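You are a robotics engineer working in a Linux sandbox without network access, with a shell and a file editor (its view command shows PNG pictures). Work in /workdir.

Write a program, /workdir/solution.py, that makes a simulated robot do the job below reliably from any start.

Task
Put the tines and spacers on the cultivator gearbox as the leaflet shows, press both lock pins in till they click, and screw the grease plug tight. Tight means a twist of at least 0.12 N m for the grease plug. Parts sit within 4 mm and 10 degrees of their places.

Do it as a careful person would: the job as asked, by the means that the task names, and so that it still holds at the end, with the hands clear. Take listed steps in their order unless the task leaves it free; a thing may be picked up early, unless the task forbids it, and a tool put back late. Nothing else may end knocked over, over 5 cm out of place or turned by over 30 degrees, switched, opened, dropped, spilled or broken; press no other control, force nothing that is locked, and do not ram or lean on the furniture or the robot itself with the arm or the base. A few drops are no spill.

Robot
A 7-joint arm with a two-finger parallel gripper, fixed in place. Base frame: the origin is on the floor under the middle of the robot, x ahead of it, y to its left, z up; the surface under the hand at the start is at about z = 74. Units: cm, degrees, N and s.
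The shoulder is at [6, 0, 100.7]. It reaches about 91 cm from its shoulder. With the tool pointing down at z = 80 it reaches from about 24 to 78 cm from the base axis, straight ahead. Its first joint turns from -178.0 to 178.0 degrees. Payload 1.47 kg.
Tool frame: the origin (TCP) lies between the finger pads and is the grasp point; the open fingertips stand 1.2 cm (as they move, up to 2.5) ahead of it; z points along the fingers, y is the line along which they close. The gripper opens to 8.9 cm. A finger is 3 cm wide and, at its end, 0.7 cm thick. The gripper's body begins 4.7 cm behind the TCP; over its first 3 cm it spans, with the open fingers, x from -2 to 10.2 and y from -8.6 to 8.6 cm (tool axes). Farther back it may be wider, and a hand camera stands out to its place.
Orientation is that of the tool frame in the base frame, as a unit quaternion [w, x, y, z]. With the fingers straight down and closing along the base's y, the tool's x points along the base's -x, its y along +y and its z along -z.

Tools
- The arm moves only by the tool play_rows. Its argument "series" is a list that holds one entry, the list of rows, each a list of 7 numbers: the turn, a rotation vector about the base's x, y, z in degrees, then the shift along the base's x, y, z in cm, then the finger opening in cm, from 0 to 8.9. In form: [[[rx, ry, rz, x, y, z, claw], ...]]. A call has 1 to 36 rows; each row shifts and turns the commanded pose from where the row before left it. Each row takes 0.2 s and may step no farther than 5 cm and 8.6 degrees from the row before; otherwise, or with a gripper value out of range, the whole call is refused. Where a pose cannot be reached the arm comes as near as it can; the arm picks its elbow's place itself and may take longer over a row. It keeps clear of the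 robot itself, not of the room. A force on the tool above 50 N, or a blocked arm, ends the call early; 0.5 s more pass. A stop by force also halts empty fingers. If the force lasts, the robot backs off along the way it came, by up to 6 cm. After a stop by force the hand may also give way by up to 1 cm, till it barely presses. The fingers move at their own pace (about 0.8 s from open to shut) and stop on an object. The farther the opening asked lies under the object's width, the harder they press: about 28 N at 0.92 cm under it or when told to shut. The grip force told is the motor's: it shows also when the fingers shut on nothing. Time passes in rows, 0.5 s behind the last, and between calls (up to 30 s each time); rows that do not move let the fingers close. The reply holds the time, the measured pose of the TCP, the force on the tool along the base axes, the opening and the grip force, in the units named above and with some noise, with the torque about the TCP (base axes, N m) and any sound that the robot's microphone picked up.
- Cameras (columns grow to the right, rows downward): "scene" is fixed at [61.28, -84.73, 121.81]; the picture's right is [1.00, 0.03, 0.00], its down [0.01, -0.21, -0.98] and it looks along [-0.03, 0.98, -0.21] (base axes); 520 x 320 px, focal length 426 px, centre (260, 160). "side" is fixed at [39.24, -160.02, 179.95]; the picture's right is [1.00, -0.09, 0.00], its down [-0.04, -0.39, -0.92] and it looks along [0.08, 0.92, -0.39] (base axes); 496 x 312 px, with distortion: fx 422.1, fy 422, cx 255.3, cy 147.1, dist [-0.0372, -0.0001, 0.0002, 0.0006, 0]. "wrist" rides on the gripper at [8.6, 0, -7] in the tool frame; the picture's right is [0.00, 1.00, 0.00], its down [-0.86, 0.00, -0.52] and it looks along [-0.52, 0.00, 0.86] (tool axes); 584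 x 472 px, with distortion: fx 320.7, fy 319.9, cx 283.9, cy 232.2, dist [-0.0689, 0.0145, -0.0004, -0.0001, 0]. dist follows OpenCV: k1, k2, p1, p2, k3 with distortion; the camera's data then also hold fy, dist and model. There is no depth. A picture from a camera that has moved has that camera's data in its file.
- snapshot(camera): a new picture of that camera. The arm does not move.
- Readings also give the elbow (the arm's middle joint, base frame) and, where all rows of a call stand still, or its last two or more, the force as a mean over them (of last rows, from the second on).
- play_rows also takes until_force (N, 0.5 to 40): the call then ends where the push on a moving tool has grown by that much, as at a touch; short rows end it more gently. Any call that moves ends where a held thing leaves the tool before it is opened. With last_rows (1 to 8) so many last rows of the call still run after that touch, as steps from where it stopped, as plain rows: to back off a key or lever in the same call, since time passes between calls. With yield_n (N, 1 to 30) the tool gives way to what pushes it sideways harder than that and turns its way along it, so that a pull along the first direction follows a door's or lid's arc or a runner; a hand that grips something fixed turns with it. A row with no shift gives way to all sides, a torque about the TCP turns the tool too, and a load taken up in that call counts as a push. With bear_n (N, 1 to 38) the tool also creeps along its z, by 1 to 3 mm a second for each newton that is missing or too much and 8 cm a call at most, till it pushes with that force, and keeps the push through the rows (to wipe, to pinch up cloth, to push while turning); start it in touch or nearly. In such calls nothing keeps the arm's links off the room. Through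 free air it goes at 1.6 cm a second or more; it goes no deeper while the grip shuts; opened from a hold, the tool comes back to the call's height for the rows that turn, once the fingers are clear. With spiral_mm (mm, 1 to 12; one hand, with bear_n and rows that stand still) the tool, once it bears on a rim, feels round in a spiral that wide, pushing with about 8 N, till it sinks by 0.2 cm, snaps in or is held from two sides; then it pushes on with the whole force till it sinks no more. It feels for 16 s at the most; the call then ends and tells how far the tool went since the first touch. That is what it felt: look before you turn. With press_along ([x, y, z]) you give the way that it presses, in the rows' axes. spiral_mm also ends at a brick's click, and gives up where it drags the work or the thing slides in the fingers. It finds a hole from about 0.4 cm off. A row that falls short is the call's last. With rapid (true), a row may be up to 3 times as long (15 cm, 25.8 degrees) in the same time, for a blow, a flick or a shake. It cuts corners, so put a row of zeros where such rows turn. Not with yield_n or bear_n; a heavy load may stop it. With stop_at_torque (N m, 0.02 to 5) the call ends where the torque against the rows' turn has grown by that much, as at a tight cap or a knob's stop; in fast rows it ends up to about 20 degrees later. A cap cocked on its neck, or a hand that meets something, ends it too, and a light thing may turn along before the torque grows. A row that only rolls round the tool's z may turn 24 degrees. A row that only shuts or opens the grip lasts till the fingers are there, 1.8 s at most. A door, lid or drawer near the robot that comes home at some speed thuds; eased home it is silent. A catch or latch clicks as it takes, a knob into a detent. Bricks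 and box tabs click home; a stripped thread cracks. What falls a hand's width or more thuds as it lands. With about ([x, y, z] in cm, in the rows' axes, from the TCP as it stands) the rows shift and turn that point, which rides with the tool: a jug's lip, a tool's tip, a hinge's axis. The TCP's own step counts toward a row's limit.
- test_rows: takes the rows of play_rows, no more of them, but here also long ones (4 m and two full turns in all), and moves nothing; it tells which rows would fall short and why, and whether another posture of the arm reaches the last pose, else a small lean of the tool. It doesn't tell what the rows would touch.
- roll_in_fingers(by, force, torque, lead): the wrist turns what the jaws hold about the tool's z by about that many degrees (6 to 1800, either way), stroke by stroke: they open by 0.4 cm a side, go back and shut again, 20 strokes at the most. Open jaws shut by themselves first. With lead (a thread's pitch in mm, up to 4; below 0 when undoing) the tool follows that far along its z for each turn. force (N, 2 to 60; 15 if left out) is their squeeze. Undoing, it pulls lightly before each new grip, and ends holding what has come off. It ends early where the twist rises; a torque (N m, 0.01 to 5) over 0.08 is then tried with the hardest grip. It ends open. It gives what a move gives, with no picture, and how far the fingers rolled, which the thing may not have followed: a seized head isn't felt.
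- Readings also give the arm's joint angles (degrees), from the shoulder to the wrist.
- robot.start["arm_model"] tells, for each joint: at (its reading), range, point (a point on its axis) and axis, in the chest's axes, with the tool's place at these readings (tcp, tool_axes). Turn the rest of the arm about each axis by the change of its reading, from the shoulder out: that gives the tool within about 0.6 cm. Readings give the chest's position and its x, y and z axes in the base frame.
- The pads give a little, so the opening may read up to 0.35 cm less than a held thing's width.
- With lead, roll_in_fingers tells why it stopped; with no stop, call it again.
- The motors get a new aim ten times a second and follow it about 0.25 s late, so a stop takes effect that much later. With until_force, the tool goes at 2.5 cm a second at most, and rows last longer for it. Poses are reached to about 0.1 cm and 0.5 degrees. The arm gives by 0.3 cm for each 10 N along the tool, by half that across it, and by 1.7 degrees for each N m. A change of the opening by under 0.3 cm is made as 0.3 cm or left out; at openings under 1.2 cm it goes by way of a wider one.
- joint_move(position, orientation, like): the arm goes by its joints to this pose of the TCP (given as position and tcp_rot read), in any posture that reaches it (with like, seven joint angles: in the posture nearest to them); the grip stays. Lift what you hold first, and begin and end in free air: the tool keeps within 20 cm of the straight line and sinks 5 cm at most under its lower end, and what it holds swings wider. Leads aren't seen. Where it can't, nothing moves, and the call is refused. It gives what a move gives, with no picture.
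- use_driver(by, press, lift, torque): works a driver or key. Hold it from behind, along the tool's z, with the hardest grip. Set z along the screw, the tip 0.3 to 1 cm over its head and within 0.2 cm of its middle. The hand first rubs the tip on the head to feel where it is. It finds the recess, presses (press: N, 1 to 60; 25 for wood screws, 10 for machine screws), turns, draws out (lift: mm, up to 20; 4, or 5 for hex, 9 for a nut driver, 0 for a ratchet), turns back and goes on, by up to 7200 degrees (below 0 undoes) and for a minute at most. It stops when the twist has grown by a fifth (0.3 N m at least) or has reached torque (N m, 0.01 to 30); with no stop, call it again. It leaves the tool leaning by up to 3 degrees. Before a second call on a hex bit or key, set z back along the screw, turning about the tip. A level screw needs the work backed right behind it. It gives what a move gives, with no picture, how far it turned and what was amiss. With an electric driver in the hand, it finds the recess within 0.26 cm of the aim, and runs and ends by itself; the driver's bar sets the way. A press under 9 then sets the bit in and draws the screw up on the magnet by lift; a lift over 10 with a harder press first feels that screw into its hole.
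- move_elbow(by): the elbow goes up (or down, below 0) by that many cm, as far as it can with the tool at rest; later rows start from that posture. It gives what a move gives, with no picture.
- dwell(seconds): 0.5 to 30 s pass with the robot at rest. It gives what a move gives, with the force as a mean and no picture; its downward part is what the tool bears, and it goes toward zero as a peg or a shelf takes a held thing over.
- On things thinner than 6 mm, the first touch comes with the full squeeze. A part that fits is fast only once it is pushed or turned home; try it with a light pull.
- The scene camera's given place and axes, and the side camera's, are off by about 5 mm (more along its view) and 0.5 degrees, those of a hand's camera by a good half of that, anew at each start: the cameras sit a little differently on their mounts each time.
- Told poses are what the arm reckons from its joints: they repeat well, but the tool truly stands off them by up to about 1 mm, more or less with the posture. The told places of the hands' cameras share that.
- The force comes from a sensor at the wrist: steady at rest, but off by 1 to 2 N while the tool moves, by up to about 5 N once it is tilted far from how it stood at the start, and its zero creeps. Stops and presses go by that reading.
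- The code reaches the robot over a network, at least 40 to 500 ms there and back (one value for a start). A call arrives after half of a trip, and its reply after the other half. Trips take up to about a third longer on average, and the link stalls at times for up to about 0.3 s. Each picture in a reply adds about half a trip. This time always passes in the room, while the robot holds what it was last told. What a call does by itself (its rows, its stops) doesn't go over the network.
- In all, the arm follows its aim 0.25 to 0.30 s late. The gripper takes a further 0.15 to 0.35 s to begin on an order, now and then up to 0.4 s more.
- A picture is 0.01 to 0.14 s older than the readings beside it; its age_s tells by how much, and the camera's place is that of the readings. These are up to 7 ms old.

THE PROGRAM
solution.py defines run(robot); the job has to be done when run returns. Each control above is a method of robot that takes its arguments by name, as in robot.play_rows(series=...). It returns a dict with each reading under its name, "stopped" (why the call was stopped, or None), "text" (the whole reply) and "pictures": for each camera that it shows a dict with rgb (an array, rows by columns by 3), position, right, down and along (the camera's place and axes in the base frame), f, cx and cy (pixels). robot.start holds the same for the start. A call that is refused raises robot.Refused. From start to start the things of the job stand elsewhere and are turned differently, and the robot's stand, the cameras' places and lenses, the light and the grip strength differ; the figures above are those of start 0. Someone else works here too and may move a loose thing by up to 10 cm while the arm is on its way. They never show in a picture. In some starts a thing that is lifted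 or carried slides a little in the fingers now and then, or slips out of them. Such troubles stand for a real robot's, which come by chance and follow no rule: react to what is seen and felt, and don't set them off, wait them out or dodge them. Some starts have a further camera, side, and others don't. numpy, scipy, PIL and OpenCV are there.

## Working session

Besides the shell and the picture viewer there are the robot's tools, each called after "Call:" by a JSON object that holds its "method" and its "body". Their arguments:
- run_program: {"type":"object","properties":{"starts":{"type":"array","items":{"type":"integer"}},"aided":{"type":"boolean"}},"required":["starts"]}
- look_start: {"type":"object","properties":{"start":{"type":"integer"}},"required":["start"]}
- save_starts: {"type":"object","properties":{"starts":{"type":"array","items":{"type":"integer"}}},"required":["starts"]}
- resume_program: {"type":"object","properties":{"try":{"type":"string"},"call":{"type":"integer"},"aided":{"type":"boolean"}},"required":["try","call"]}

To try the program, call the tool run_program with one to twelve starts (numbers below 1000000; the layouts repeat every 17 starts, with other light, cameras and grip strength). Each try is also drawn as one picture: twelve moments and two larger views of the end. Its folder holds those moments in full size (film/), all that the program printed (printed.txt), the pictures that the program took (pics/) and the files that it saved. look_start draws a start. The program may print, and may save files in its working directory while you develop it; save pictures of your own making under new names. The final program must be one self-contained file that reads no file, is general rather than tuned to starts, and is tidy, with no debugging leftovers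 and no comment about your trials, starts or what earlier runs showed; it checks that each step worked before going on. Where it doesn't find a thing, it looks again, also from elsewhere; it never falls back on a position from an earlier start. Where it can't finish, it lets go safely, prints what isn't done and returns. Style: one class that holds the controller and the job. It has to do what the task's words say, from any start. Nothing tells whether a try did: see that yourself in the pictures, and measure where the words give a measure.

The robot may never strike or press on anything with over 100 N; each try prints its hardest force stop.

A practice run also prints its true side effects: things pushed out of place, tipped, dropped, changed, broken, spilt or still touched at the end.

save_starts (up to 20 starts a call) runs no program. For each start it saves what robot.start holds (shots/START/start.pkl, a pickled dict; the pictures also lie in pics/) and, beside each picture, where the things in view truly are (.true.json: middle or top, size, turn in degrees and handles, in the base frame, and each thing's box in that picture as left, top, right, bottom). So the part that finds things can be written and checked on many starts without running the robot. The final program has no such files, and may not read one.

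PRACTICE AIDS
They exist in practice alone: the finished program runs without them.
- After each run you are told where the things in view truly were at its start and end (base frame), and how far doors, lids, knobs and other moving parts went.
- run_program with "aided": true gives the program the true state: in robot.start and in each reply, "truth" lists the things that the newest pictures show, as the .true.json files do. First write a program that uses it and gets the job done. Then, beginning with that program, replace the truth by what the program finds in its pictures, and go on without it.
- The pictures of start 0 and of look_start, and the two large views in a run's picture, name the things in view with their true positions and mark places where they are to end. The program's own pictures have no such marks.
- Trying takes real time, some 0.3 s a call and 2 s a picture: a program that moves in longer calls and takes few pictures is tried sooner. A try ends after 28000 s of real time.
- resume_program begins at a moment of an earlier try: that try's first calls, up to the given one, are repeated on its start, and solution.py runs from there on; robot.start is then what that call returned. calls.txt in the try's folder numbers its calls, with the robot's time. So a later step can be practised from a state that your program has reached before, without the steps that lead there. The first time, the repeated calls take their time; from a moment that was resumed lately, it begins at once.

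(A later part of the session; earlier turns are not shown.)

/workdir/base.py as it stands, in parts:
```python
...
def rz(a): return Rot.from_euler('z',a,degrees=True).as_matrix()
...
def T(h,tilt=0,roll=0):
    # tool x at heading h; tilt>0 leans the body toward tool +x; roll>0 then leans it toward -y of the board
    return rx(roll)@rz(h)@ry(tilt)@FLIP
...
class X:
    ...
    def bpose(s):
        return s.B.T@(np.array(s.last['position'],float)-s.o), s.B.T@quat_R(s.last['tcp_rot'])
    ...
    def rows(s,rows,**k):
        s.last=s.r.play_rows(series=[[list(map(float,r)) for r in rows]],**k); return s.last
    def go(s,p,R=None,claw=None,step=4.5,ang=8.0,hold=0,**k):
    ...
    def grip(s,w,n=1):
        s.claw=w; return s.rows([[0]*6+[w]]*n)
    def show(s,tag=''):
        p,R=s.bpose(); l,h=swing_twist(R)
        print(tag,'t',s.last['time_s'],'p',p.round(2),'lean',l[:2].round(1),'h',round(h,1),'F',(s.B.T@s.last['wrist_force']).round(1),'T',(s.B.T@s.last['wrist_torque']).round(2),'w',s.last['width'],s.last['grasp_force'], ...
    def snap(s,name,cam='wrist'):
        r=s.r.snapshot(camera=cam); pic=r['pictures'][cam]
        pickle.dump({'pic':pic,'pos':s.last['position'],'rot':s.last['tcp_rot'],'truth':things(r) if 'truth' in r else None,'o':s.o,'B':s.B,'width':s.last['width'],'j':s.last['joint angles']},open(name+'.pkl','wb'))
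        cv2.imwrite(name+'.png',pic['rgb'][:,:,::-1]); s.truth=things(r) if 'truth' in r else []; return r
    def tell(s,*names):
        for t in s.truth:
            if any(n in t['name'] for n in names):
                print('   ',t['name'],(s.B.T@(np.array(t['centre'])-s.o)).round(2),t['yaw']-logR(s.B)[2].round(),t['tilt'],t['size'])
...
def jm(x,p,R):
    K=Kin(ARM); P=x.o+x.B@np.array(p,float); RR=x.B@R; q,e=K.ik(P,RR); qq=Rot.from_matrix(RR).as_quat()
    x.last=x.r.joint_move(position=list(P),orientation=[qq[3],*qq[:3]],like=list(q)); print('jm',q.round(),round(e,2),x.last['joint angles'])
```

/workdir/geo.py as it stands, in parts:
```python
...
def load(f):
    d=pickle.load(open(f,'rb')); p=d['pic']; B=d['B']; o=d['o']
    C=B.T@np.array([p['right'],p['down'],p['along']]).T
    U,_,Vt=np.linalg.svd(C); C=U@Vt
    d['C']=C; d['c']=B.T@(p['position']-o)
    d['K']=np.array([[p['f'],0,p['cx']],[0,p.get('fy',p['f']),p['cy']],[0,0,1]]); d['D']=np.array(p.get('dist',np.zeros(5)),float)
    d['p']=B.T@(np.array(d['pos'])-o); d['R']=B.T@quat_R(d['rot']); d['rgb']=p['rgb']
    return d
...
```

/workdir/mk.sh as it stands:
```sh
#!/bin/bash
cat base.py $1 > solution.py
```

```bash
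cd /workdir; cat geo.py; cat e4.py; cat e6.py; cat e7.py; cat ba.py; cat mon.py; cat crop.py; ls runs
```

```text
from base import *
from scipy.optimize import least_squares
def load(f):
    d=pickle.load(open(f,'rb')); p=d['pic']; B=d['B']; o=d['o']
    C=B.T@np.array([p['right'],p['down'],p['along']]).T
    U,_,Vt=np.linalg.svd(C); C=U@Vt
    d['C']=C; d['c']=B.T@(p['position']-o)
    d['K']=np.array([[p['f'],0,p['cx']],[0,p.get('fy',p['f']),p['cy']],[0,0,1]]); d['D']=np.array(p.get('dist',np.zeros(5)),float)
    d['p']=B.T@(np.array(d['pos'])-o); d['R']=B.T@quat_R(d['rot']); d['rgb']=p['rgb']
    return d
def cam(d,cal=None):
    if cal is None: return d['c'],d['C']
    return d['c']+d['C']@cal[:3], d['C']@rv(cal[3:6])
def proj(d,P,cal=None):
    c,C=cam(d,cal); Q=(np.atleast_2d(P)-c)@C
    return cv2.projectPoints(Q.astype(float),np.zeros(3),np.zeros(3),d['K'],d['D'])[0][:,0]
def ray(d,uv,cal=None):
    c,C=cam(d,cal); n=cv2.undistortPoints(np.array(uv,float).reshape(-1,1,2),d['K'],d['D'])[:,0]
    v=np.c_[n,np.ones(len(n))]@C.T
    return c,v/np.linalg.norm(v,axis=1)[:,None]
def hit(d,uv,axis,val,cal=None):
    c,v=ray(d,uv,cal); return c+v*((val-c[axis])/v[:,axis])[:,None]
def tri(obs,cal=None):
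    A=np.zeros((3,3));b=np.zeros(3)
    for d,uv in obs:
        c,v=ray(d,uv,cal); M=np.eye(3)-np.outer(v[0],v[0]); A+=M;b+=M@c
    return np.linalg.solve(A,b)
from scipy import ndimage as ndi
def sample(d,P,cal=None,img=None):
    sh=P.shape[:-1]; uv=proj(d,P.reshape(-1,3),cal).astype(np.float32)
    img=d['rgb'].astype(np.float32) if img is None else img
    if len(sh)==1: sh=(1,)+sh
    return cv2.remap(img,uv[:,0].reshape(sh),uv[:,1].reshape(sh),cv2.INTER_CUBIC,borderValue=0)
def ortho(d,c,half,res,cal=None,u=(1,0,0),v=(0,1,0)):
    hx,hy=(half,half) if np.isscalar(half) else half
    a=np.arange(-round(hx/res),round(hx/res)+1)*res; b=np.arange(-round(hy/res),round(hy/res)+1)*res
    P=np.array(c,float)+a[None,:,None]*np.array(u,float)+b[:,None,None]*np.array(v,float)
    return sample(d,P,cal),P
def find_hole(d,c,ax,ay,square,rim,cal=None,search=0.7):
    res=0.04
    uv=proj(d,c,cal)[0]
    if not(12<uv[0]<572 and 12<uv[1]<460): return None
    im,P=ortho(d,c,search+max(ax,ay)+rim+0.1,res,cal); g=im.mean(2)
    n=int((max(ax,ay)+rim)/res)+1; yy,xx=np.mgrid[-n:n+1,-n:n+1]*res
    sd=np.maximum(abs(xx)-ax,abs(yy)-ay) if square else np.hypot(xx,yy)-ax
    t=(sd>0).astype(np.float32); t=cv2.GaussianBlur(t,(0,0),1.2); m=(sd<rim).astype(np.float32)
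    sc=np.nan_to_num(cv2.matchTemplate(g,t,cv2.TM_CCOEFF_NORMED,mask=m),nan=0,posinf=0,neginf=0)
    j,i=np.unravel_index(sc.argmax(),sc.shape); q=P[j+n,i+n].copy(); score=sc.max()
    th=np.arange(32)*np.pi/16; e=np.c_[np.cos(th),np.sin(th),0*th]
    r0=1/np.maximum(abs(e[:,0])/ax,abs(e[:,1])/ay) if square else np.full(32,ax)
    dr=np.linspace(-0.2,0.2,41)
    for it in range(3):
        s=sample(d,q+e[:,None]*(r0[:,None]+dr)[...,None],cal).mean(2)
        gr=np.maximum(np.gradient(s,axis=1),0)**3; off=(gr*dr).sum(1)/(gr.sum(1)+1e-9)
        A=np.c_[e[:,:2],np.ones(32),np.cos(2*th)]; x=np.linalg.lstsq(A,off,rcond=None)[0]; q[:2]+=x[:2]
    return q,score,np.std(off-A@x),ax+x[2]+x[3],ay+x[2]-x[3]
ZS=11.0
def ring(x,s,name,x0,dia,th,off,lean,face):
    h=0 if s>0 else 180
    c=np.array([s*x0,-13,dia/2]); R=T(h,lean)
    g=np.array([-off,0,tip(dia)-0.6])   # ring centre in tool frame
    p=c-R@g
    x.go(p+[0,0,17],R,claw=dia+1.6); x.go(p+[0,0,3],R); x.snap(name+'_pre')
    x.go(p,R,until_force=8); x.show(name+' at')
    x.grip(dia-1.0); x.show(name+' gripped')
    x.go(p+[0,0,5],R,step=2); x.snap(name+'_held'); x.tell(name)
    x.go(p+[0,0,15],R)
    R2=T(h,lean,25); q=lambda xx:np.array([s*xx,0,ZS])-R2@g
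    x.go(q(17.6+th/2)+[0,-5,5],R2); x.go(q(17.6+th/2),R2,hold=2); x.show(name+' front'); x.snap(name+'_front')
    x.go(q(14.5+th/2),R2,until_force=6,step=0.4); x.show(name+' on'); 
    x.go(q(face-0.6+th/2),R2,until_force=8,step=0.5); x.show(name+' home'); x.snap(name+'_home'); x.tell(name)
    pp,RR=x.bpose(); print('   centre by arm',(pp+RR@g).round(2))
    x.grip(dia+1.2); x.go(pp-R2[:,2]*5+[s*1,0,0],R2); x.snap(name+'_left'); x.tell(name)
    x.go([s*17,-8,22],R2)
def tine(x,s,name,x0,face):
    c=np.array([s*x0,2.4,7.65]); R=T(90,-60)
    g=np.array([0,0,tip(0.3)+1.9]); p=c-R@g
    x.go([s*17,-10,24],R,claw=2.0); x.go([p[0],-12,22],R); x.go(p-R[:,2]*8,R); x.snap(name+'_pre0'); x.go(p-R[:,2]*3,R); x.snap(name+'_pre')
    x.go(p,R,until_force=8); x.show(name+' at')
    x.grip(0); x.show(name+' gripped'); x.snap(name+'_grip')
    x.go(p+[0,0,7],R,step=1.5); x.show(name+' lifted'); x.snap(name+'_held'); x.tell('tine')
    q=lambda xx:np.array([s*xx,0,ZS])-R@g
    x.go([s*18.8,p[1],p[2]+7],R,step=2.5); x.go(q(18.8),R,hold=2,step=2); x.show(name+' front'); x.snap(name+'_front')
    x.go(q(15),R,until_force=6,step=0.4); x.show(name+' on'); 
    x.go(q(face-0.6+1.2),R,until_force=8,step=0.5); x.show(name+' home'); x.snap(name+'_home'); x.tell('tine')
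    pp,RR=x.bpose(); print('   centre by arm',(pp+RR@g).round(2))
    x.grip(1.6); x.go(pp-R[:,2]*9,R); x.snap(name+'_left'); x.tell('tine')
    x.go([s*17,-12,24],R)
def run(robot):
    x=X(robot)
    x.go([10,-10,32],T(0,0,20))
    s=1
    ring(x,s,'cap',18.5,4.6,1.2,0.95,0,3.2)
    ring(x,s,'short',24.5,2.7,1.6,0.85,0,4.4)
    tine(x,s,'t1',27.5,6.0)
    x.go([17,-10,26],T(0,0,20))
    ring(x,s,'long',31.25,2.7,3.0,1.2,0,8.4)
    tine(x,s,'t2',36.5,11.4)
    x.go([20,-10,26],T(0,0,20))
    ring(x,s,'collar',37.8,3.4,1.0,1.1,10,13.8)
def txt(x): print('      ',[l for l in x.last['text'].split('\n') if not any(l.startswith(k) for k in('time_s','position','tcp_rot','wrist_','width','grasp_f','joint','elbow','chest','truth'))])
def run(robot):
    x=X(robot,[38.18376618-1.06066,38.18376618-1.06066,75],-45); x.claw=3.0
    x.go([18,-12,26],T(0,0,0)); jm(x,[12,-14,26],T(0,0,0))
    hd=162; u=rz(hd)@[1,0,0]; head=np.array([5.59,-16.93,0.63])+1.1*u
    R=T(hd-180,-45); dt=np.array([1,0,1])/2**.5; zt=np.array([1,0,-1])/2**.5
    g=np.array([-1.5,0,2.5])+0.3*dt+0.5*zt; p=head-R@g
    x.go(p+[0,0,10],R); x.go(p+[0,0,3],R,hold=1); x.snap('pin_pre'); x.tell('pin')
    x.go(p+[0,0,-0.6],R,until_force=3,step=0.15); x.show('touch'); print(p); txt(x)
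    x.go(x.bpose()[0]+[0,0,1],R); x.go(p,R,step=0.3); x.show('at')
    x.grip(0.3); x.show('grip'); x.snap('pin_grip')
    x.go(p+[0,0,6],R,step=2); x.snap('pin_held'); x.tell('pin')
    x.go([22,-14,20],T(-18,0)); R=T(-30,45); gt=g+3.15*dt
    q=lambda z,dy=0:np.array([15.55,dy,11.7+z])-R@gt
    x.go(q(3)+[3,-2,0],R); x.go(q(0.5),R,hold=2); x.show('over'); x.snap('pin_over'); x.tell('pin')
    x.go(q(-1.0),R,until_force=4,step=0.1); x.show('in'); txt(x); pp,RR=x.bpose(); print('tip',pp+RR@gt); x.snap('pin_in'); x.tell('pin')
    x.grip(2.4); x.snap('pin_free'); x.tell('pin')
    x.go(pp-R[:,2]*5,R); x.snap('pin_free2'); x.tell('pin')
    R=T(0,8,0); gt=np.array([-0.8,0,2.45]); q=lambda z:np.array([15.55,0,11.7+z])-R@gt
    x.go(q(5),R,claw=0); x.grip(0); x.snap('press0')
    x.go(q(1.0),R,until_force=3,step=0.2); x.show('touch'); txt(x); pp,RR=x.bpose(); print('tip',pp+RR@gt)
    for i in range(12):
        x.rows([[0,0,0,0,0,-0.15,0]]); pp,RR=x.bpose(); print('tip',(pp+RR@gt).round(2),x.last['wrist_force']); txt(x)
        if x.last['wrist_force'][2]>36: break
    x.snap('press1'); x.tell('pin')
    x.go(q(6)+[2,0,0],R,claw=4.0); x.go([22,-6,17],T(-30,40)); x.snap('pin_done'); x.tell('pin')
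    x.go([18,-12,26],T(0,0,0))
    c=np.array([12.73,-10.22,0]); R=T(90,0)
    x.go([12.7,-14,26],R)
def txt(x): print('      ',[l for l in x.last['text'].split('\n') if not any(l.startswith(k) for k in('time_s','position','tcp_rot','wrist_','width','grasp_f','joint','elbow','chest','truth'))],[k for k in x.last if k not in ('stopped', 'text', 'time_s', 'position', 'tcp_rot', 'wrist_force', 'wrist_torque', 'width', 'grasp_force', 'joint angles', 'elbow', "joints allow a turn about the tool's z of", 'chest position', 'chest axes', 'truth', 'pictures')])
def run(robot):
    x=X(robot,[38.18376618-1.06066,38.18376618-1.06066,75],-45); x.claw=0
    x.last=robot.dwell(seconds=0.5)
    R=T(0,8,0); gt=np.array([-0.8,0,2.45]); q=lambda z:np.array([15.55,0,11.7+z])-R@gt
    x.go(q(5),R,claw=0); x.grip(0); x.go(q(3.6),R)
    for i in range(22):
        x.rows([[0,0,0,0,0,-0.15,0]]); pp,RR=x.bpose(); print('tip',(pp+RR@gt).round(2),x.last['wrist_force'],end=''); txt(x)
        if x.last['wrist_force'][2]>38: break
    x.snap('press1'); x.tell('pin')
    x.rows([[0,0,0,0,0,1.5,0]]*3);  x.go([22,-6,17],T(-30,40),claw=4); x.snap('pin_done'); x.tell('pin')
    x.go([20,-12,20],T(0,0)); jm(x,[14,-12,26],T(-20,0)); x.go([16,-8,15],T(-60,35),claw=8); x.snap('pin_done2')
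from geo import *
import glob,sys
LM=np.array([[-15.5,-1.5,11.7],[15.5,-1.5,11.7],[0,-1.5,16.3],[-10,-14.5,2.3],[0,-14.5,1.3],[10,-14.5,2.3]])
SH=[(0.42,0.3,1,0.3)]*2+[(0.56,0.56,0,0.4),(0.32,0.32,0,0.4),(0.56,0.56,0,0.4),(0.32,0.32,0,0.4)]
runs=sys.argv[1:]; obs=[]
for k,r in enumerate(runs):
    for f in sorted(glob.glob(r+'/*.pkl')):
        d=load(f)
        for i,(c,s) in enumerate(zip(LM,SH)):
            v=d['c']-c; v/=np.linalg.norm(v)
            if v[2]<0.72 or (i<2 and abs(v[0])>0.3): continue
            h=find_hole(d,c,*s)
            if h is None: continue
            ok=h[1]>0.8 and h[2]<0.035
            if ok: obs.append((k,f,d,i,proj(d,h[0])[0],h))
for i in range(6): print(i,len([o for o in obs if o[3]==i]),np.median([o[5][3:] for o in obs if o[3]==i],0).round(3))
n=len(runs)
def res(x):
    L=x[:18].reshape(6,3); cal=x[18:18+6*n].reshape(n,6); bo=x[18+6*n:].reshape(n,4); out=[]
    for k,f,d,i,uv,h in obs:
        P=rz(bo[k,3])@L[i]+bo[k,:3]
        out.append((proj(d,P,cal[k])[0]-uv)*np.linalg.norm(P-d['c'])/d['K'][0,0]/0.03)
    return np.r_[np.ravel(out),(cal/[.3,.3,.3,.4,.4,.4]).ravel(),(bo/[.07,.07,.07,.1]).ravel()]
r=least_squares(res,np.r_[LM.ravel(),np.zeros(10*n)],loss='soft_l1')
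x=r.x; print(x[:18].reshape(6,3).round(3)); print(x[18:18+6*n].reshape(n,6).round(2)); print(x[18+6*n:].reshape(n,4).round(2))
e=r.fun[:2*len(obs)].reshape(-1,2)*0.3
print('rms mm',np.sqrt((e**2).mean()))
if n<4:
  for f in sorted(set(o[1] for o in obs)): print(f,' '.join(f'{o[3]}:({a[0]:.2f},{a[1]:.2f})' for o,a in zip(obs,e) if o[1]==f))
import sys,cv2,numpy as np
# mon.py out cols scale rot files...
out,cols,sc,rot=sys.argv[1],int(sys.argv[2]),float(sys.argv[3]),int(sys.argv[4])
ims=[]
for f in sys.argv[5:]:
    im=cv2.imread(f)
    if im is None: print('missing',f); continue
    if rot: im=im[::-1,::-1].copy()
    im=cv2.resize(im,None,fx=sc,fy=sc,interpolation=cv2.INTER_CUBIC if sc>1 else cv2.INTER_AREA)
    cv2.putText(im,f.split('/')[-1][:-4],(4,14),0,0.5,(0,255,255),1)
    ims.append(im)
H=max(i.shape[0] for i in ims);W=max(i.shape[1] for i in ims)
ims=[cv2.copyMakeBorder(i,0,H-i.shape[0],0,W-i.shape[1],0) for i in ims]
while len(ims)%cols: ims.append(ims[0]*0)
cv2.imwrite(out,np.vstack([np.hstack(ims[i:i+cols]) for i in range(0,len(ims),cols)]))
import sys,cv2,numpy as np
# crop.py out scale  file x0 y0 x1 y1 ...   (coordinates in the 180-degree turned picture)
out,sc=sys.argv[1],float(sys.argv[2]); a=sys.argv[3:]; ims=[]
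for i in range(0,len(a),5):
    im=cv2.imread(a[i])[::-1,::-1]; x0,y0,x1,y1=map(int,a[i+1:i+5])
    ims.append(cv2.resize(im[y0:y1,x0:x1],None,fx=sc,fy=sc,interpolation=cv2.INTER_CUBIC))
H=max(i.shape[0] for i in ims)
cv2.imwrite(out,np.hstack([cv2.copyMakeBorder(i,0,H-i.shape[0],0,4,0) for i in ims]))
003_start0
004_start0
005_start10
005_start7
005_start9
006_start9
007_start0
008_start9
009_start9
```

View /workdir/start0/pics/000_scene.png

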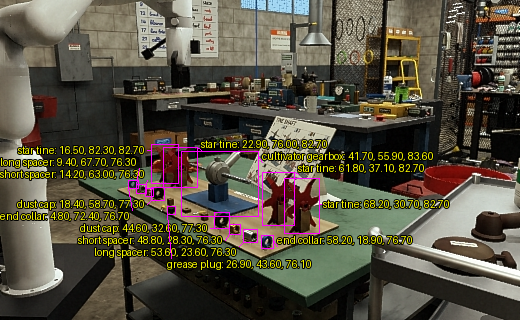

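```bash
cd /workdir; cat runs/008_start9/printed.txt | cut -c1-260; cat runs/008_start9/calls.txt | tail -50 | cut -c1-200; ls runs/008_start9 runs/006_start9; ls v; cat tab.py; nproc; free -g
```

```text
jm [ 32. -25.  -0. 134.  -0.  71.  77.] 0.0 [33.4, -24.6, -1.0, 133.5, -0.5, 71.0, 77.9]
    lock pin [  5.59 -16.93   0.6 ] 72.0 90 [1.3, 1.3, 4.1]
STOP stopped in row 23: the force on the tool changed by as much as was asked; the commanded pose now lies on the row's line, as far along as the tool got
touch t 173.2 p [  3.61 -16.25   2.8 ] lean [-14.  -42.7] h -18.2 F [-0.3 -0.7  0.5] T [ 0.08 -0.06  0.07] w 2.95 0.1 j [ 36  20  31 136 -44  71 164] D 34.7 stopped in row 23: the force on the tool changed by as much as was asked; the commanded pose now lies o
[  3.58602237 -16.2788682    2.95842712]
       ["stopped in row 23: the force on the tool changed by as much as was asked; the commanded pose now lies on the row's line, as far along as the tool got"]
at t 175.2 p [  3.56 -16.18   2.97] lean [-14.1 -42.7] h -18.2 F [-0.3 -0.6  0.2] T [ 0.09 -0.04  0.07] w 2.95 0.1 j [ 36  19  31 135 -44  71 164] D 34.8 
grip t 176.5 p [  3.56 -16.18   2.98] lean [-14.1 -42.8] h -18.2 F [-0.1 -0.4  0.3] T [ 0.08 -0.04  0.08] w 1.27 22.2 j [ 36  19  31 135 -44  71 164] D 34.8 
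    lock pin [  5.66 -17.14   6.6 ] 69.0 90 [1.3, 1.3, 4.1]
over t 184.8 p [17.56 -1.19 16.38] lean [22.5 38.9] h -30.0 F [-0.1  0.2  0.3] T [-0.04 -0.03  0.02] w 1.27 23.3 j [ 20  10  -9 121  53  65  56] D 41.0 
    lock pin [-10.11 -18.06   0.6 ] 124.0 90 [1.3, 1.3, 4.1]
    lock pin [15.56 -0.03 14.2 ] -15.0 1 [1.3, 1.3, 4.1]
STOP stopped in row 16: the force on the tool changed by as much as was asked; the commanded pose now lies on the row's line, as far along as the tool got
in t 188.8 p [17.6  -1.14 15.13] lean [22.5 38.9] h -30.1 F [-0.1  0.4  0.8] T [-0.02 -0.06 -0.01] w 1.27 22.4 j [ 20  12  -9 121  54  64  54] D 40.8 stopped in row 16: the force on the tool changed by as much as was asked; the commanded pose now lies on the r
       ["stopped in row 16: the force on the tool changed by as much as was asked; the commanded pose now lies on the row's line, as far along as the tool got"]
tip [15.58961616  0.02269079 10.97025626]
    lock pin [-10.11 -18.06   0.6 ] 124.0 90 [1.3, 1.3, 4.1]
    lock pin [15.56 -0.03 12.9 ] -16.0 1 [1.3, 1.3, 4.1]
    lock pin [-10.11 -18.06   0.6 ] 124.0 90 [1.3, 1.3, 4.1]
    lock pin [15.7   0.11 13.  ] -16.0 7 [1.3, 1.3, 4.1]
    lock pin [-10.11 -18.06   0.6 ] 124.0 90 [1.3, 1.3, 4.1]
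    lock pin [15.7   0.11 13.  ] -16.0 7 [1.3, 1.3, 4.1]
STOP stopped in row 12: the force on the tool changed by as much as was asked; the commanded pose now lies on the row's line, as far along as the tool got
touch t 197.4 p [16.7   0.04 17.34] lean [-0.1  7.9] h -0.2 F [0.  0.  0.7] T [ 0.01 -0.03  0.01] w 0.0 23.1 j [ 31  10  -4 112   9  61  68] D 46.3 stopped in row 12: the force on the tool changed by as much as was asked; the commanded pose now lies on the row
       ["stopped in row 12: the force on the tool changed by as much as was asked; the commanded pose now lies on the row's line, as far along as the tool got"]
tip [15.57353903  0.03406337 15.02280965]
tip [15.59  0.05 15.02] [0.2, -0.1, 2.3]
       []
tip [15.59  0.13 15.  ] [0.0, -0.2, 5.3]
       []
tip [15.61  0.13 14.98] [0.3, -0.2, 6.4]
       []
tip [15.62  0.14 14.97] [-0.3, -0.5, 8.3]
       []
tip [15.67  0.18 14.9 ] [-1.1, -1.4, 11.2]
       []
tip [15.67  0.18 14.9 ] [-0.5, -1.1, 13.0]
       []
tip [15.68  0.18 14.89] [-0.5, -1.6, 13.9]
       []
tip [15.57  0.04 14.33] [-1.4, -2.5, 9.1]
       []
tip [15.57  0.03 14.32] [-2.8, -2.2, 11.5]
       []
tip [15.56  0.04 14.32] [-4.4, -3.2, 14.9]
       []
tip [15.57  0.04 14.32] [-5.3, -3.6, 16.5]
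       []
tip [15.58  0.05 14.31] [-6.5, -4.3, 19.9]
       []
    lock pin [-10.11 -18.06   0.6 ] 124.0 90 [1.3, 1.3, 4.1]
    lock pin [15.63  0.18 12.3 ] -9.0 5 [1.3, 1.3, 4.1]
SHORT [18.68318855  0.         20.01481829] [18.63 -0.03 18.93] reach 47.9
    lock pin [-10.11 -18.06   0.6 ] 124.0 90 [1.3, 1.3, 4.1]
    lock pin [15.49  0.04 12.3 ] -8.0 0 [1.3, 1.3, 4.1]
112 153.4 s play_rows
113 153.5 s snapshot
114 156.0 s play_rows
115 157.0 s play_rows
116 157.1 s snapshot
117 158.3 s play_rows
118 159.7 s play_rows
119 164.5 s joint_move
120 166.6 s play_rows
121 167.8 s play_rows
122 167.9 s snapshot
123 173.2 s play_rows
124 174.0 s play_rows
125 175.2 s play_rows
126 176.5 s play_rows
127 176.6 s snapshot
128 177.9 s play_rows
129 178.0 s snapshot
130 180.8 s play_rows
131 182.8 s play_rows
132 184.8 s play_rows
133 184.9 s snapshot
134 188.8 s play_rows
135 188.9 s snapshot
136 190.0 s play_rows
137 190.1 s snapshot
138 191.2 s play_rows
139 191.3 s snapshot
140 193.4 s play_rows
141 194.3 s play_rows
142 194.4 s snapshot
143 197.4 s play_rows
144 198.2 s play_rows
145 199.1 s play_rows
146 199.9 s play_rows
147 200.8 s play_rows
148 201.7 s play_rows
149 202.5 s play_rows
150 203.3 s play_rows
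151 204.2 s play_rows
152 205.0 s play_rows
153 205.8 s play_rows
154 206.7 s play_rows
155 207.5 s play_rows
156 207.6 s snapshot
157 209.1 s play_rows
158 210.9 s play_rows
159 211.0 s snapshot
160 213.1 s play_rows
161 216.1 s play_rows
runs/006_start9:
calls.txt
cap_front.pkl
cap_front.png
cap_held.pkl
cap_held.png
cap_home.pkl
cap_home.png
cap_left.pkl
cap_left.png
cap_pre.pkl
cap_pre.png
collar_front.pkl
collar_front.png
collar_held.pkl
collar_held.png
collar_home.pkl
collar_home.png
collar_left.pkl
collar_left.png
collar_pre.pkl
collar_pre.png
film
film.png
long_front.pkl
long_front.png
long_held.pkl
long_held.png
long_home.pkl
long_home.png
long_left.pkl
long_left.png
long_pre.pkl
long_pre.png
pics
printed.txt
short_front.pkl
short_front.png
short_held.pkl
short_held.png
short_home.pkl
short_home.png
short_left.pkl
short_left.png
short_pre.pkl
short_pre.png
solution.py
t1_front.pkl
t1_front.png
t1_grip.pkl
t1_grip.png
t1_held.pkl
t1_held.png
t1_home.pkl
t1_home.png
t1_left.pkl
t1_left.png
t1_pre.pkl
t1_pre.png
t1_pre0.pkl
t1_pre0.png
t2_front.pkl
t2_front.png
t2_grip.pkl
t2_grip.png
t2_held.pkl
t2_held.png
t2_home.pkl
t2_home.png
t2_left.pkl
t2_left.png
t2_pre.pkl
t2_pre.png
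t2_pre0.pkl
t2_pre0.png

runs/008_start9:
calls.txt
film
film.png
pics
pin_done.pkl
pin_done.png
pin_free.pkl
pin_free.png
pin_free2.pkl
pin_free2.png
pin_grip.pkl
pin_grip.png
pin_held.pkl
pin_held.png
pin_in.pkl
pin_in.png
pin_over.pkl
pin_over.png
pin_pre.pkl
pin_pre.png
press0.pkl
press0.png
press1.pkl
press1.png
printed.txt
solution.py
a.png
b.png
w0.png
w1.png
w2.png
import json,pickle,numpy as np,sys
for s in map(int,sys.argv[1:]):
    d=pickle.load(open(f'shots/{s}/start.pkl','rb'))
    th=json.load(open(f'shots/{s}/pics/000_wrist.true.json'))['things']
    t=[x for x in th if x['name']=='dust cap'][0]
    yaw=t['yaw']+90
    a=np.radians(yaw); R=np.array([[np.cos(a),np.sin(a),0],[-np.sin(a),np.cos(a),0],[0,0,1]])
    caps=[np.array(x['centre']) for x in th if x['name']=='dust cap']
    o=np.mean(caps,0)+R.T@np.array([0,14.45,-2.3])
    w=d['pictures']['wrist']
    print('==',s,'tcp',d['position'],d['joint angles'],'o',o.round(1),yaw,list(d['pictures']), 'sh',d['arm_model']['point'][0],d['chest position'], w['rgb'].shape,w['f'],w.get('model'),len(caps))
    L=[]
    for x in th:
        p=R@(np.array(x['centre'])-o)
        if x['name'] in('lock pin','grease plug','tine kit board') or abs(x['tilt']-90)>0 or (x['yaw']-yaw+180)%360-180 not in (90,-90):
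          L.append((x['name'],np.round(p,1).tolist(),(x['yaw']-yaw+180)%360-180,x['tilt'],x['size']))
    for l in sorted(L): print('   ',*l)
2
               total        used        free      shared  buff/cache   available
Mem:               3           0           3           0           0           3
Swap:              0           0           0
```

```bash
cd /workdir; cat > e8.py <<'EOF'
def txt(x): print('      ',[l for l in x.last['text'].split('\n') if not any(l.startswith(k) for k in('time_s','position','tcp_rot','wrist_','width','grasp_f','joint','elbow','chest','truth'))],{k:x.last[k] for k in x.last if k not in ('stopped', 'text', 'time_s', 'position', 'tcp_rot', 'wrist_force', 'wrist_torque', 'width', 'grasp_force', 'joint angles', 'elbow', "joints allow a turn about the tool's z of", 'chest position', 'chest axes', 'truth', 'pictures')})
def run(robot):
    x=X(robot); x.claw=3.0
    jm(x,[12,-14,26],T(0,0,0))
    hd=162; u=rz(hd)@[1,0,0]; head=np.array([5.59,-16.93,0.63])+1.1*u
    R=T(hd-180,-45); dt=np.array([1,0,1])/2**.5; zt=np.array([1,0,-1])/2**.5
    g=np.array([-1.5,0,2.5])+0.3*dt+0.5*zt; p=head-R@g
    x.go(p+[0,0,10],R); x.go(p+[0,0,3],R,hold=1); x.snap('pin_pre'); x.tell('pin','plug')
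    x.go(p,R,step=0.5); x.show('at')
    x.grip(0.3); x.show('grip'); x.snap('pin_grip')
    x.go(p+[0,0,6],R,step=2); x.snap('pin_held'); x.tell('pin')
    x.go([16,-14,24],T(-18,0)); R=T(-30,30)
    R=T(-30,45); gt=g+3.15*dt
    q=lambda z,dy=0:np.array([15.55,dy,11.7+z])-R@gt
    x.go(q(3)+[0,-2,0],R); x.go(q(0.5),R,hold=2); x.show('over'); x.snap('pin_over'); x.tell('pin')
    x.go(q(-1.0),R,until_force=4,step=0.1); x.show('in'); txt(x); pp,RR=x.bpose(); print('tip',pp+RR@gt); x.snap('pin_in'); x.tell('pin')
    x.grip(2.4); x.snap('pin_free'); x.tell('pin')
    x.go(pp-R[:,2]*5,R); x.snap('pin_free2'); x.tell('pin')
    R=T(0,0,0); gt=np.array([0,0,2.45]); q=lambda z:np.array([15.55,0,11.7+z])-R@gt
    x.go(q(6),R,claw=0); x.grip(0); x.snap('press0')
    x.go(q(1.0),R,until_force=3,step=0.2); x.show('touch'); txt(x); pp,RR=x.bpose(); print('tip',pp+RR@gt)
    for i in range(24):
        x.rows([[0,0,0,0,0,-0.15,0]]); pp,RR=x.bpose(); print('tip',(pp+RR@gt).round(2),x.last['wrist_force'],end=''); txt(x)
        if x.last['wrist_force'][2]>40: break
    x.snap('press1'); x.tell('pin')
    x.rows([[0,0,0,0,0,1.5,0]]*4); x.go([17,-8,17],T(0,0,40),claw=8.0); x.snap('pin_done'); x.tell('pin')
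    x.go([12,-12,28],T(0,0))
    c=np.array([12.73,-10.22,0]); R=T(0,0)
    x.go(c+[0,0,14],R,claw=4.0); x.snap('plug_pre0'); x.tell('plug');x.go(c+[0,0,7],R); x.snap('plug_pre')
    x.go(c+[0,0,3.7],R,step=1); x.grip(1.5); x.show('plug'); x.snap('plug_grip'); x.tell('plug')
    x.go(c+[0,0,23],R); x.snap('plug_held'); x.tell('plug')
    x.go([0,0,23],T(90)); x.go([0,0,20.5],T(90),hold=2); x.snap('plug_over'); x.tell('plug')
    x.go([0,0,18.5],T(90),until_force=4,step=0.2); x.show('in'); txt(x); x.snap('plug_in'); x.tell('plug')
EOF
./mk.sh e8.py
```

```text
(no output)
```

Call:
{"method": "run_program", "body": {"starts": [9], "aided": true}}

```text
start 9: the program ran to its end; ended at 72 s after 65 calls; force stops 0; side effects: cu plug is still touched; picture: runs/010_start9/film.png
truly, at the start (base frame, cm): dust cap middle [14.9, 41.1, 77.3], turned -135.0 degrees; short spacer middle [10.7, 45.3, 76.3], turned -135.0 degrees; star tine middle [19.4, 58.3, 82.7], turned 45.0 degrees; long spacer middle [5.9, 50.0, 76.3], turned -135.0 degrees; star tine middle [13.0, 64.7, 82.7], turned 45.0 degrees; end collar middle [1.2, 54.7, 76.7], turned -135.0 degrees; dust cap middle [41.1, 14.9, 77.3], turned -135.0 degrees; short spacer middle [45.3, 10.7, 76.3], turned -135.0 degrees; star tine middle [58.3, 19.4, 82.7], turned 45.0 degrees; long spacer middle [50.0, 5.9, 76.3], turned -135.0 degrees; star tine middle [64.7, 13.0, 82.7], turned 45.0 degrees; end collar middle [54.7, 1.2, 76.7], turned -135.0 degrees; lock pin middle [29.1, 21.2, 75.6], turned 27.0 degrees; grease plug middle [38.9, 20.9, 76.1], turned 22.0 degrees; cultivator gearbox middle [38.2, 38.2, 83.6], turned -45.0 degrees
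truly, at the end (base frame, cm): dust cap middle [14.9, 41.1, 77.3], turned -135.0 degrees; short spacer middle [10.7, 45.3, 76.3], turned -135.0 degrees; star tine middle [19.4, 58.3, 82.7], turned 45.0 degrees; long spacer middle [5.9, 50.0, 76.3], turned -135.0 degrees; star tine middle [13.1, 64.7, 82.7], turned 45.0 degrees; end collar middle [1.3, 54.7, 76.7], turned -135.0 degrees; dust cap middle [41.1, 14.9, 77.3], turned -135.0 degrees; short spacer middle [45.3, 10.7, 76.3], turned -135.0 degrees; star tine middle [58.3, 19.4, 82.7], turned 45.0 degrees; long spacer middle [50.1, 5.9, 76.3], turned -135.0 degrees; star tine middle [64.7, 13.0, 82.7], turned 45.0 degrees; lock pin middle [17.2, 31.5, 75.6], turned 79.0 degrees; lock pin middle [48.1, 26.1, 87.1], turned -62.0 degrees; grease plug middle [37.1, 37.1, 92.1], turned 112.0 degrees; cultivator gearbox middle [38.2, 38.2, 83.6], turned -45.0 degrees; tine kit board middle [35.7, 35.7, 78.3], turned -45.0 degrees
]       [] {}
tip [15.5   0.19 14.92] [-1.3, 0.1, 8.0]       [] {}
tip [15.51  0.23 14.9 ] [-1.2, 0.3, 9.0]       [] {}
tip [15.5   0.32 14.87] [-1.5, 0.7, 11.4]       [] {}
tip [15.4   0.18 14.31] [-1.6, 0.3, 6.7]       [] {}
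tip [15.46  0.25 14.3 ] [-1.4, 0.1, 8.1]       [] {}
tip [15.46  0.28 14.29] [-1.2, 0.1, 9.5]       [] {}
tip [15.51  0.33 14.31] [-2.4, 0.9, 12.3]       [] {}
tip [15.48  0.28 14.22] [-2.3, 0.8, 12.8]       [] {}
tip [15.48  0.28 14.2 ] [-2.9, 0.4, 15.1]       [] {}
tip [15.48  0.29 14.19] [-3.6, 0.0, 17.3]       [] {}
tip [15.47  0.3  14.18] [-4.9, -0.8, 20.1]       [] {}
tip [15.48  0.3  14.17] [-5.9, -1.5, 22.3]       [] {}
tip [15.47  0.31 14.17] [-6.7, -2.1, 24.0]       [] {}
tip [15.48  0.32 14.15] [-8.1, -3.0, 27.3]       [] {}
tip [15.48  0.33 14.15] [-8.8, -3.3, 28.9]       [] {}
tip [15.48  0.35 14.14] [-10.3, -4.2, 32.3]       [] {}
tip [15.49  0.35 14.14] [-11.2, -4.9, 34.1]       [] {}
tip [15.48  0.36 14.13] [-12.5, -5.6, 37.3]       [] {}
tip [15.48  0.38 14.13] [-13.4, -6.2, 39.2]       [] {}
tip [15.49  0.39 14.12] [-12.7, -6.1, 41.6]       [] {}
    lock pin [-10.11 -18.06   0.6 ] 124.0 90 [1.3, 1.3, 4.1]
    lock pin [15.63  0.18 12.1 ] -17.0 5 [1.3, 1.3, 4.1]
    lock pin [15.56 -0.03 12.1 ] -17.0 1 [1.3, 1.3, 4.1]
    grease plug [ 12.73 -10.22   1.1 ] 67.0 0 [2.5, 2.5, 2.2]
plug t 64.1 p [ 12.71 -10.24   3.74] lean [ 0.1 -0.3] h -0.0 F [ 0.  -0.3  0.2] T [0.06 0.   0.01] w 2.48 24.9 j [ 19   5  14 146  -3  29  80] D 31.4 
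    grease plug [ 12.73 -10.22   1.1 ] 67.0 0 [2.5, 2.5, 2.2]
    grease plug [ 12.73 -10.22  20.4 ] 67.0 0 [2.5, 2.5, 2.2]
    grease plug [-0.   -0.03 17.8 ] 157.0 0 [2.5, 2.5, 2.2]
STOP stopped in row 5: the force on the tool changed by as much as was asked; the commanded pose now lies on the row's line, as far along as the tool got
in t 72.2 p [ 0.01  0.02 19.75] lean [0.3 0.1] h 90.3 F [-0.3  0.3  0.4] T [ 0.04 -0.04  0.01] w 2.48 25.7 j [ 31   4  20 116  -2  60   6] D 44.8 stopped in row 5: the force on the tool changed by as much as was asked; the commanded pose now lies on the row's line, as far along as the tool got
       ["stopped in row 5: the force on the tool changed by as much as was asked; the commanded pose now lies on the row's line, as far along as the tool got"] {'stopped in row 5': "the force on the tool changed by as much as was asked; the commanded pose now lies on the row's line, as far along as the tool got"}
    grease plug [-0.   -0.03 17.1 ] 157.0 0 [2.5, 2.5, 2.2]
```

```bash
cd /workdir; head -30 runs/010_start9/printed.txt | cut -c1-240; cd runs/010_start9; python ../../mon.py ../../v/a.png 3 0.9 1 pin_over.png pin_in.png pin_free.png pin_done.png plug_over.png plug_in.png; tail -3 calls.txt
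```

```text
jm [ 32. -25.  -0. 134.  -0.  71.  77.] 0.0 [31.2, -24.6, 0.9, 133.6, 0.4, 71.1, 76.8]
    lock pin [  5.59 -16.93   0.6 ] 72.0 90 [1.3, 1.3, 4.1]
    grease plug [ 12.73 -10.22   1.1 ] 67.0 0 [2.5, 2.5, 2.2]
at t 10.7 p [  3.67 -16.29   2.99] lean [-14.  -42.9] h -18.1 F [ 0.  -0.3  0. ] T [ 0.06 -0.01  0.03] w 2.95 0.1 j [ 34  20  34 136 -45  72 164] D 34.6 
grip t 12.2 p [  3.68 -16.28   2.99] lean [-13.9 -42.9] h -18.1 F [-0.1 -0.4  0. ] T [ 0.06 -0.03  0.04] w 1.27 23.2 j [ 34  20  34 136 -45  72 164] D 34.6 
    lock pin [  5.44 -16.93   6.6 ] 69.0 90 [1.3, 1.3, 4.1]
over t 19.0 p [17.44 -1.18 16.36] lean [22.8 38.7] h -30.4 F [-0.3 -0.   0.2] T [-0.02 -0.05 -0.02] w 1.27 22.9 j [ 21  10 -10 121  53  65  56] D 40.8 
    lock pin [-10.11 -18.06   0.6 ] 124.0 90 [1.3, 1.3, 4.1]
    lock pin [15.41 -0.03 14.3 ] -18.0 1 [1.3, 1.3, 4.1]
STOP stopped in row 16: the force on the tool changed by as much as was asked; the commanded pose now lies on the row's line, as far along as the tool got
in t 23.4 p [17.75 -1.18 15.01] lean [22.5 39.3] h -29.8 F [-0.9 -0.1  1.3] T [ 0.02 -0.01 -0.05] w 1.27 23.7 j [ 21  12 -10 121  54  65  53] D 40.9 stopped in row 16: the force on the tool changed by as much as was asked; the commanded pos
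       ["stopped in row 16: the force on the tool changed by as much as was asked; the commanded pose now lies on the row's line, as far along as the tool got"] {'stopped in row 16': "the force on the tool changed by as much as was asked; t
tip [15.70698556 -0.00912176 10.86643904]
    lock pin [-10.11 -18.06   0.6 ] 124.0 90 [1.3, 1.3, 4.1]
    lock pin [15.63  0.04 13.  ] -17.0 3 [1.3, 1.3, 4.1]
    lock pin [-10.11 -18.06   0.6 ] 124.0 90 [1.3, 1.3, 4.1]
    lock pin [15.7  -0.03 13.  ] -17.0 5 [1.3, 1.3, 4.1]
    lock pin [-10.11 -18.06   0.6 ] 124.0 90 [1.3, 1.3, 4.1]
    lock pin [15.7  -0.03 13.  ] -17.0 5 [1.3, 1.3, 4.1]
STOP stopped in row 17: the force on the tool changed by as much as was asked; the commanded pose now lies on the row's line, as far along as the tool got
touch t 33.7 p [15.55  0.12 17.47] lean [-0.   0.1] h 0.1 F [ 0.2 -0.5  0.7] T [ 0.06  0.02 -0.01] w 0.0 22.4 j [ 34   8  -2 115   0  58  76] D 45.2 stopped in row 17: the force on the tool changed by as much as was asked; the commanded pos
       ["stopped in row 17: the force on the tool changed by as much as was asked; the commanded pose now lies on the row's line, as far along as the tool got"] {'stopped in row 17': "the force on the tool changed by as much as was asked; t
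tip [15.54475171  0.11393709 15.0200049 ]
tip [15.54  0.11 15.02] [-0.2, -0.4, 2.4]       [] {}
tip [15.52  0.11 14.98] [-0.6, -0.3, 4.9]       [] {}
tip [15.55  0.16 14.95] [-1.1, 0.1, 6.6]       [] {}
tip [15.5   0.19 14.92] [-1.3, 0.1, 8.0]       [] {}
tip [15.51  0.23 14.9 ] [-1.2, 0.3, 9.0]       [] {}
tip [15.5   0.32 14.87] [-1.5, 0.7, 11.4]       [] {}
tip [15.4   0.18 14.31] [-1.6, 0.3, 6.7]       [] {}
63 70.5 s snapshot
64 72.2 s play_rows
65 72.3 s snapshot
```

View /workdir/v/a.png

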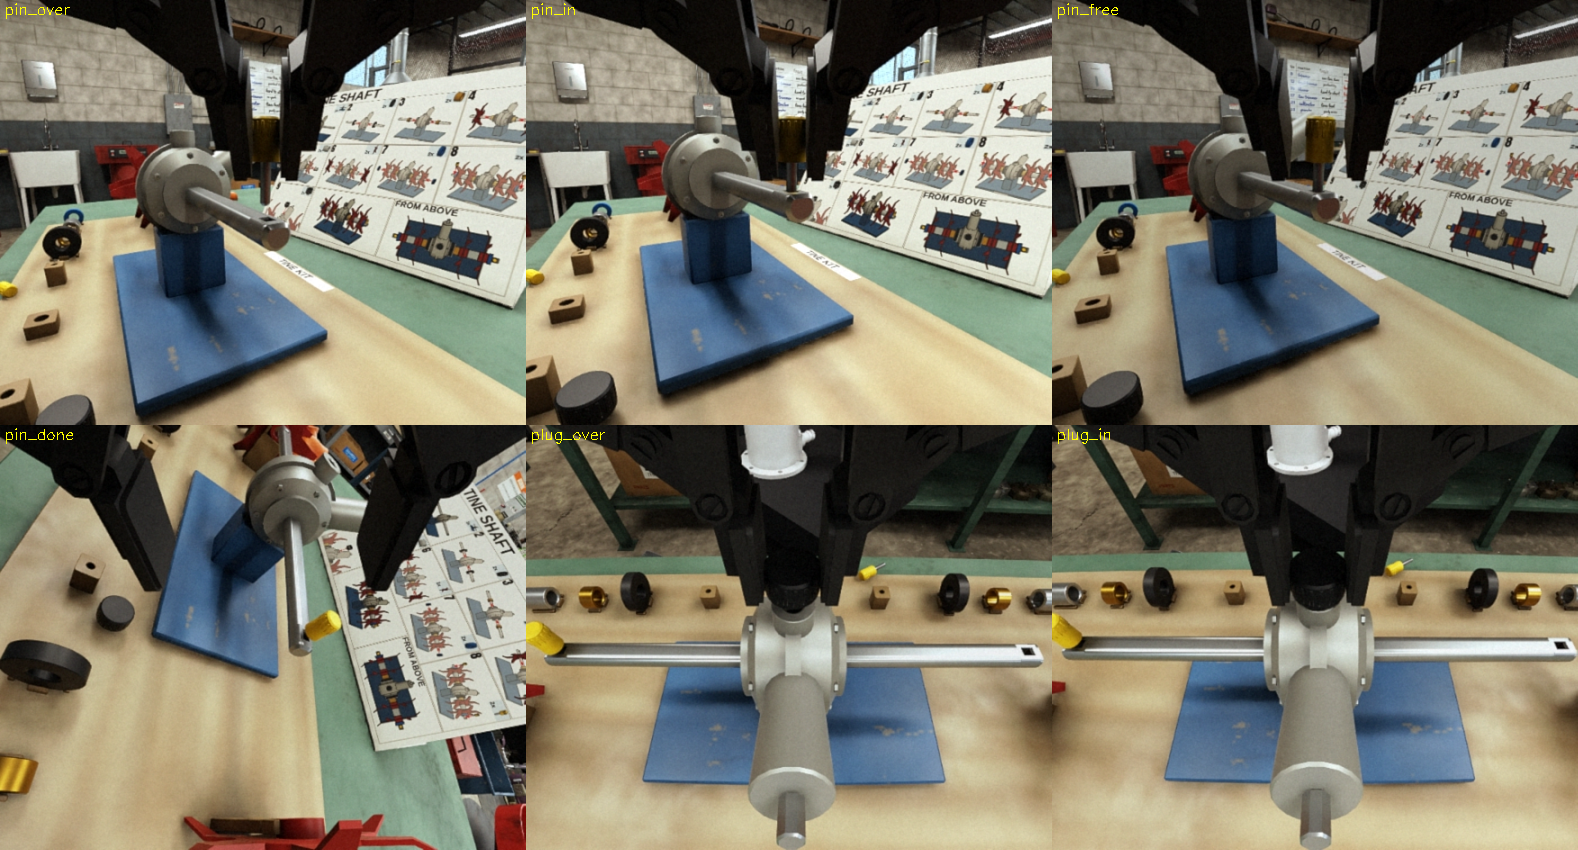

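View /workdir/runs/010_start9/film.png

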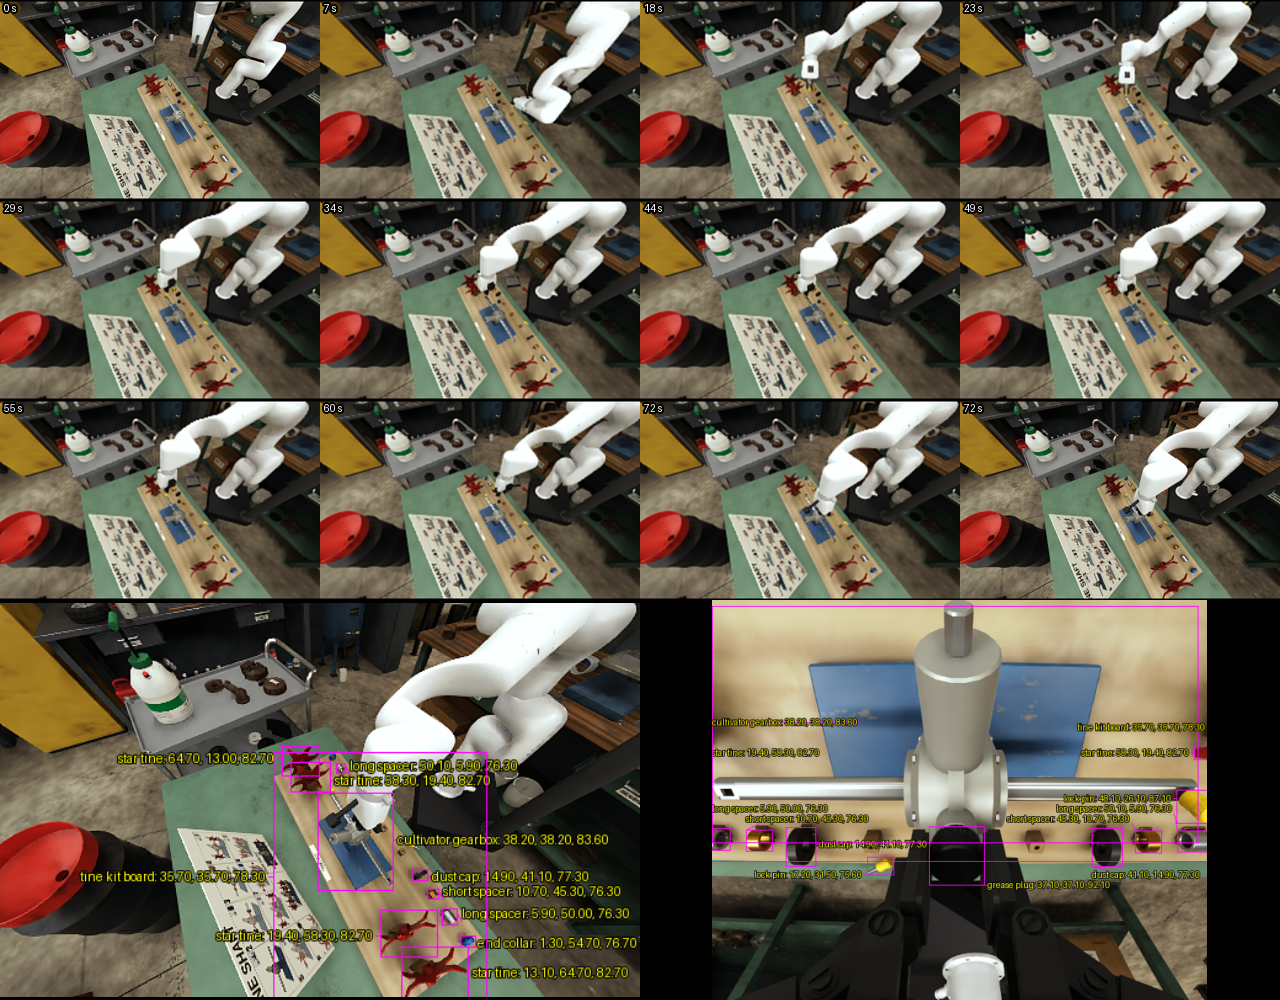

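```bash
cd /workdir; ls runs/010_start9/film runs/010_start9/pics | head -60; python - <<'EOF'
import json,glob
f=sorted(glob.glob('shots/9/pics/*wrist.true.json'))[0]
d=json.load(open(f)); print(d.keys())
for k in d:
    if k!='things': print(k,d[k])
for t in d['things']:
    if t['name'] in('lock pin','grease plug','cultivator gearbox','tine kit board'): print(t)
EOF
```

```text
runs/010_start9/film:
00_0s.png
01_7s.png
02_18s.png
03_23s.png
04_29s.png
05_34s.png
06_44s.png
07_49s.png
08_55s.png
09_60s.png
10_72s.png
11_72s.png

runs/010_start9/pics:
000_scene.json
000_scene.png
000_side.json
000_side.png
000_wrist.json
000_wrist.png
005_wrist.json
005_wrist.png
009_wrist.json
009_wrist.png
011_wrist.json
011_wrist.png
016_wrist.json
016_wrist.png
019_wrist.json
019_wrist.png
021_wrist.json
021_wrist.png
023_wrist.json
023_wrist.png
027_wrist.json
027_wrist.png
056_wrist.json
056_wrist.png
060_wrist.json
060_wrist.png
064_wrist.json
064_wrist.png
066_wrist.json
066_wrist.png
069_wrist.json
069_wrist.png
072_wrist.json
072_wrist.png
075_wrist.json
075_wrist.png
078_wrist.json
078_wrist.png
dict_keys(['time_s', 'things'])
time_s 0.0
{'name': 'lock pin', 'centre': [29.1, 21.2, 75.6], 'size': [1.3, 1.3, 4.1], 'yaw': 27.0, 'tilt': 90, 'foot_top_z': [74.9, 76.4], 'box': [332, 22, 364, 45]}
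{'name': 'grease plug', 'centre': [38.9, 20.9, 76.1], 'size': [2.5, 2.5, 2.2], 'yaw': 22.0, 'tilt': 0, 'foot_top_z': [75.0, 77.2], 'box': [331, 106, 350, 127]}
{'name': 'cultivator gearbox', 'centre': [38.2, 38.2, 83.6], 'size': [33.2, 17.0, 17.2], 'yaw': -45.0, 'tilt': 0, 'foot_top_z': [75.0, 92.2], 'box': [351, -21, 592, 218]}
```

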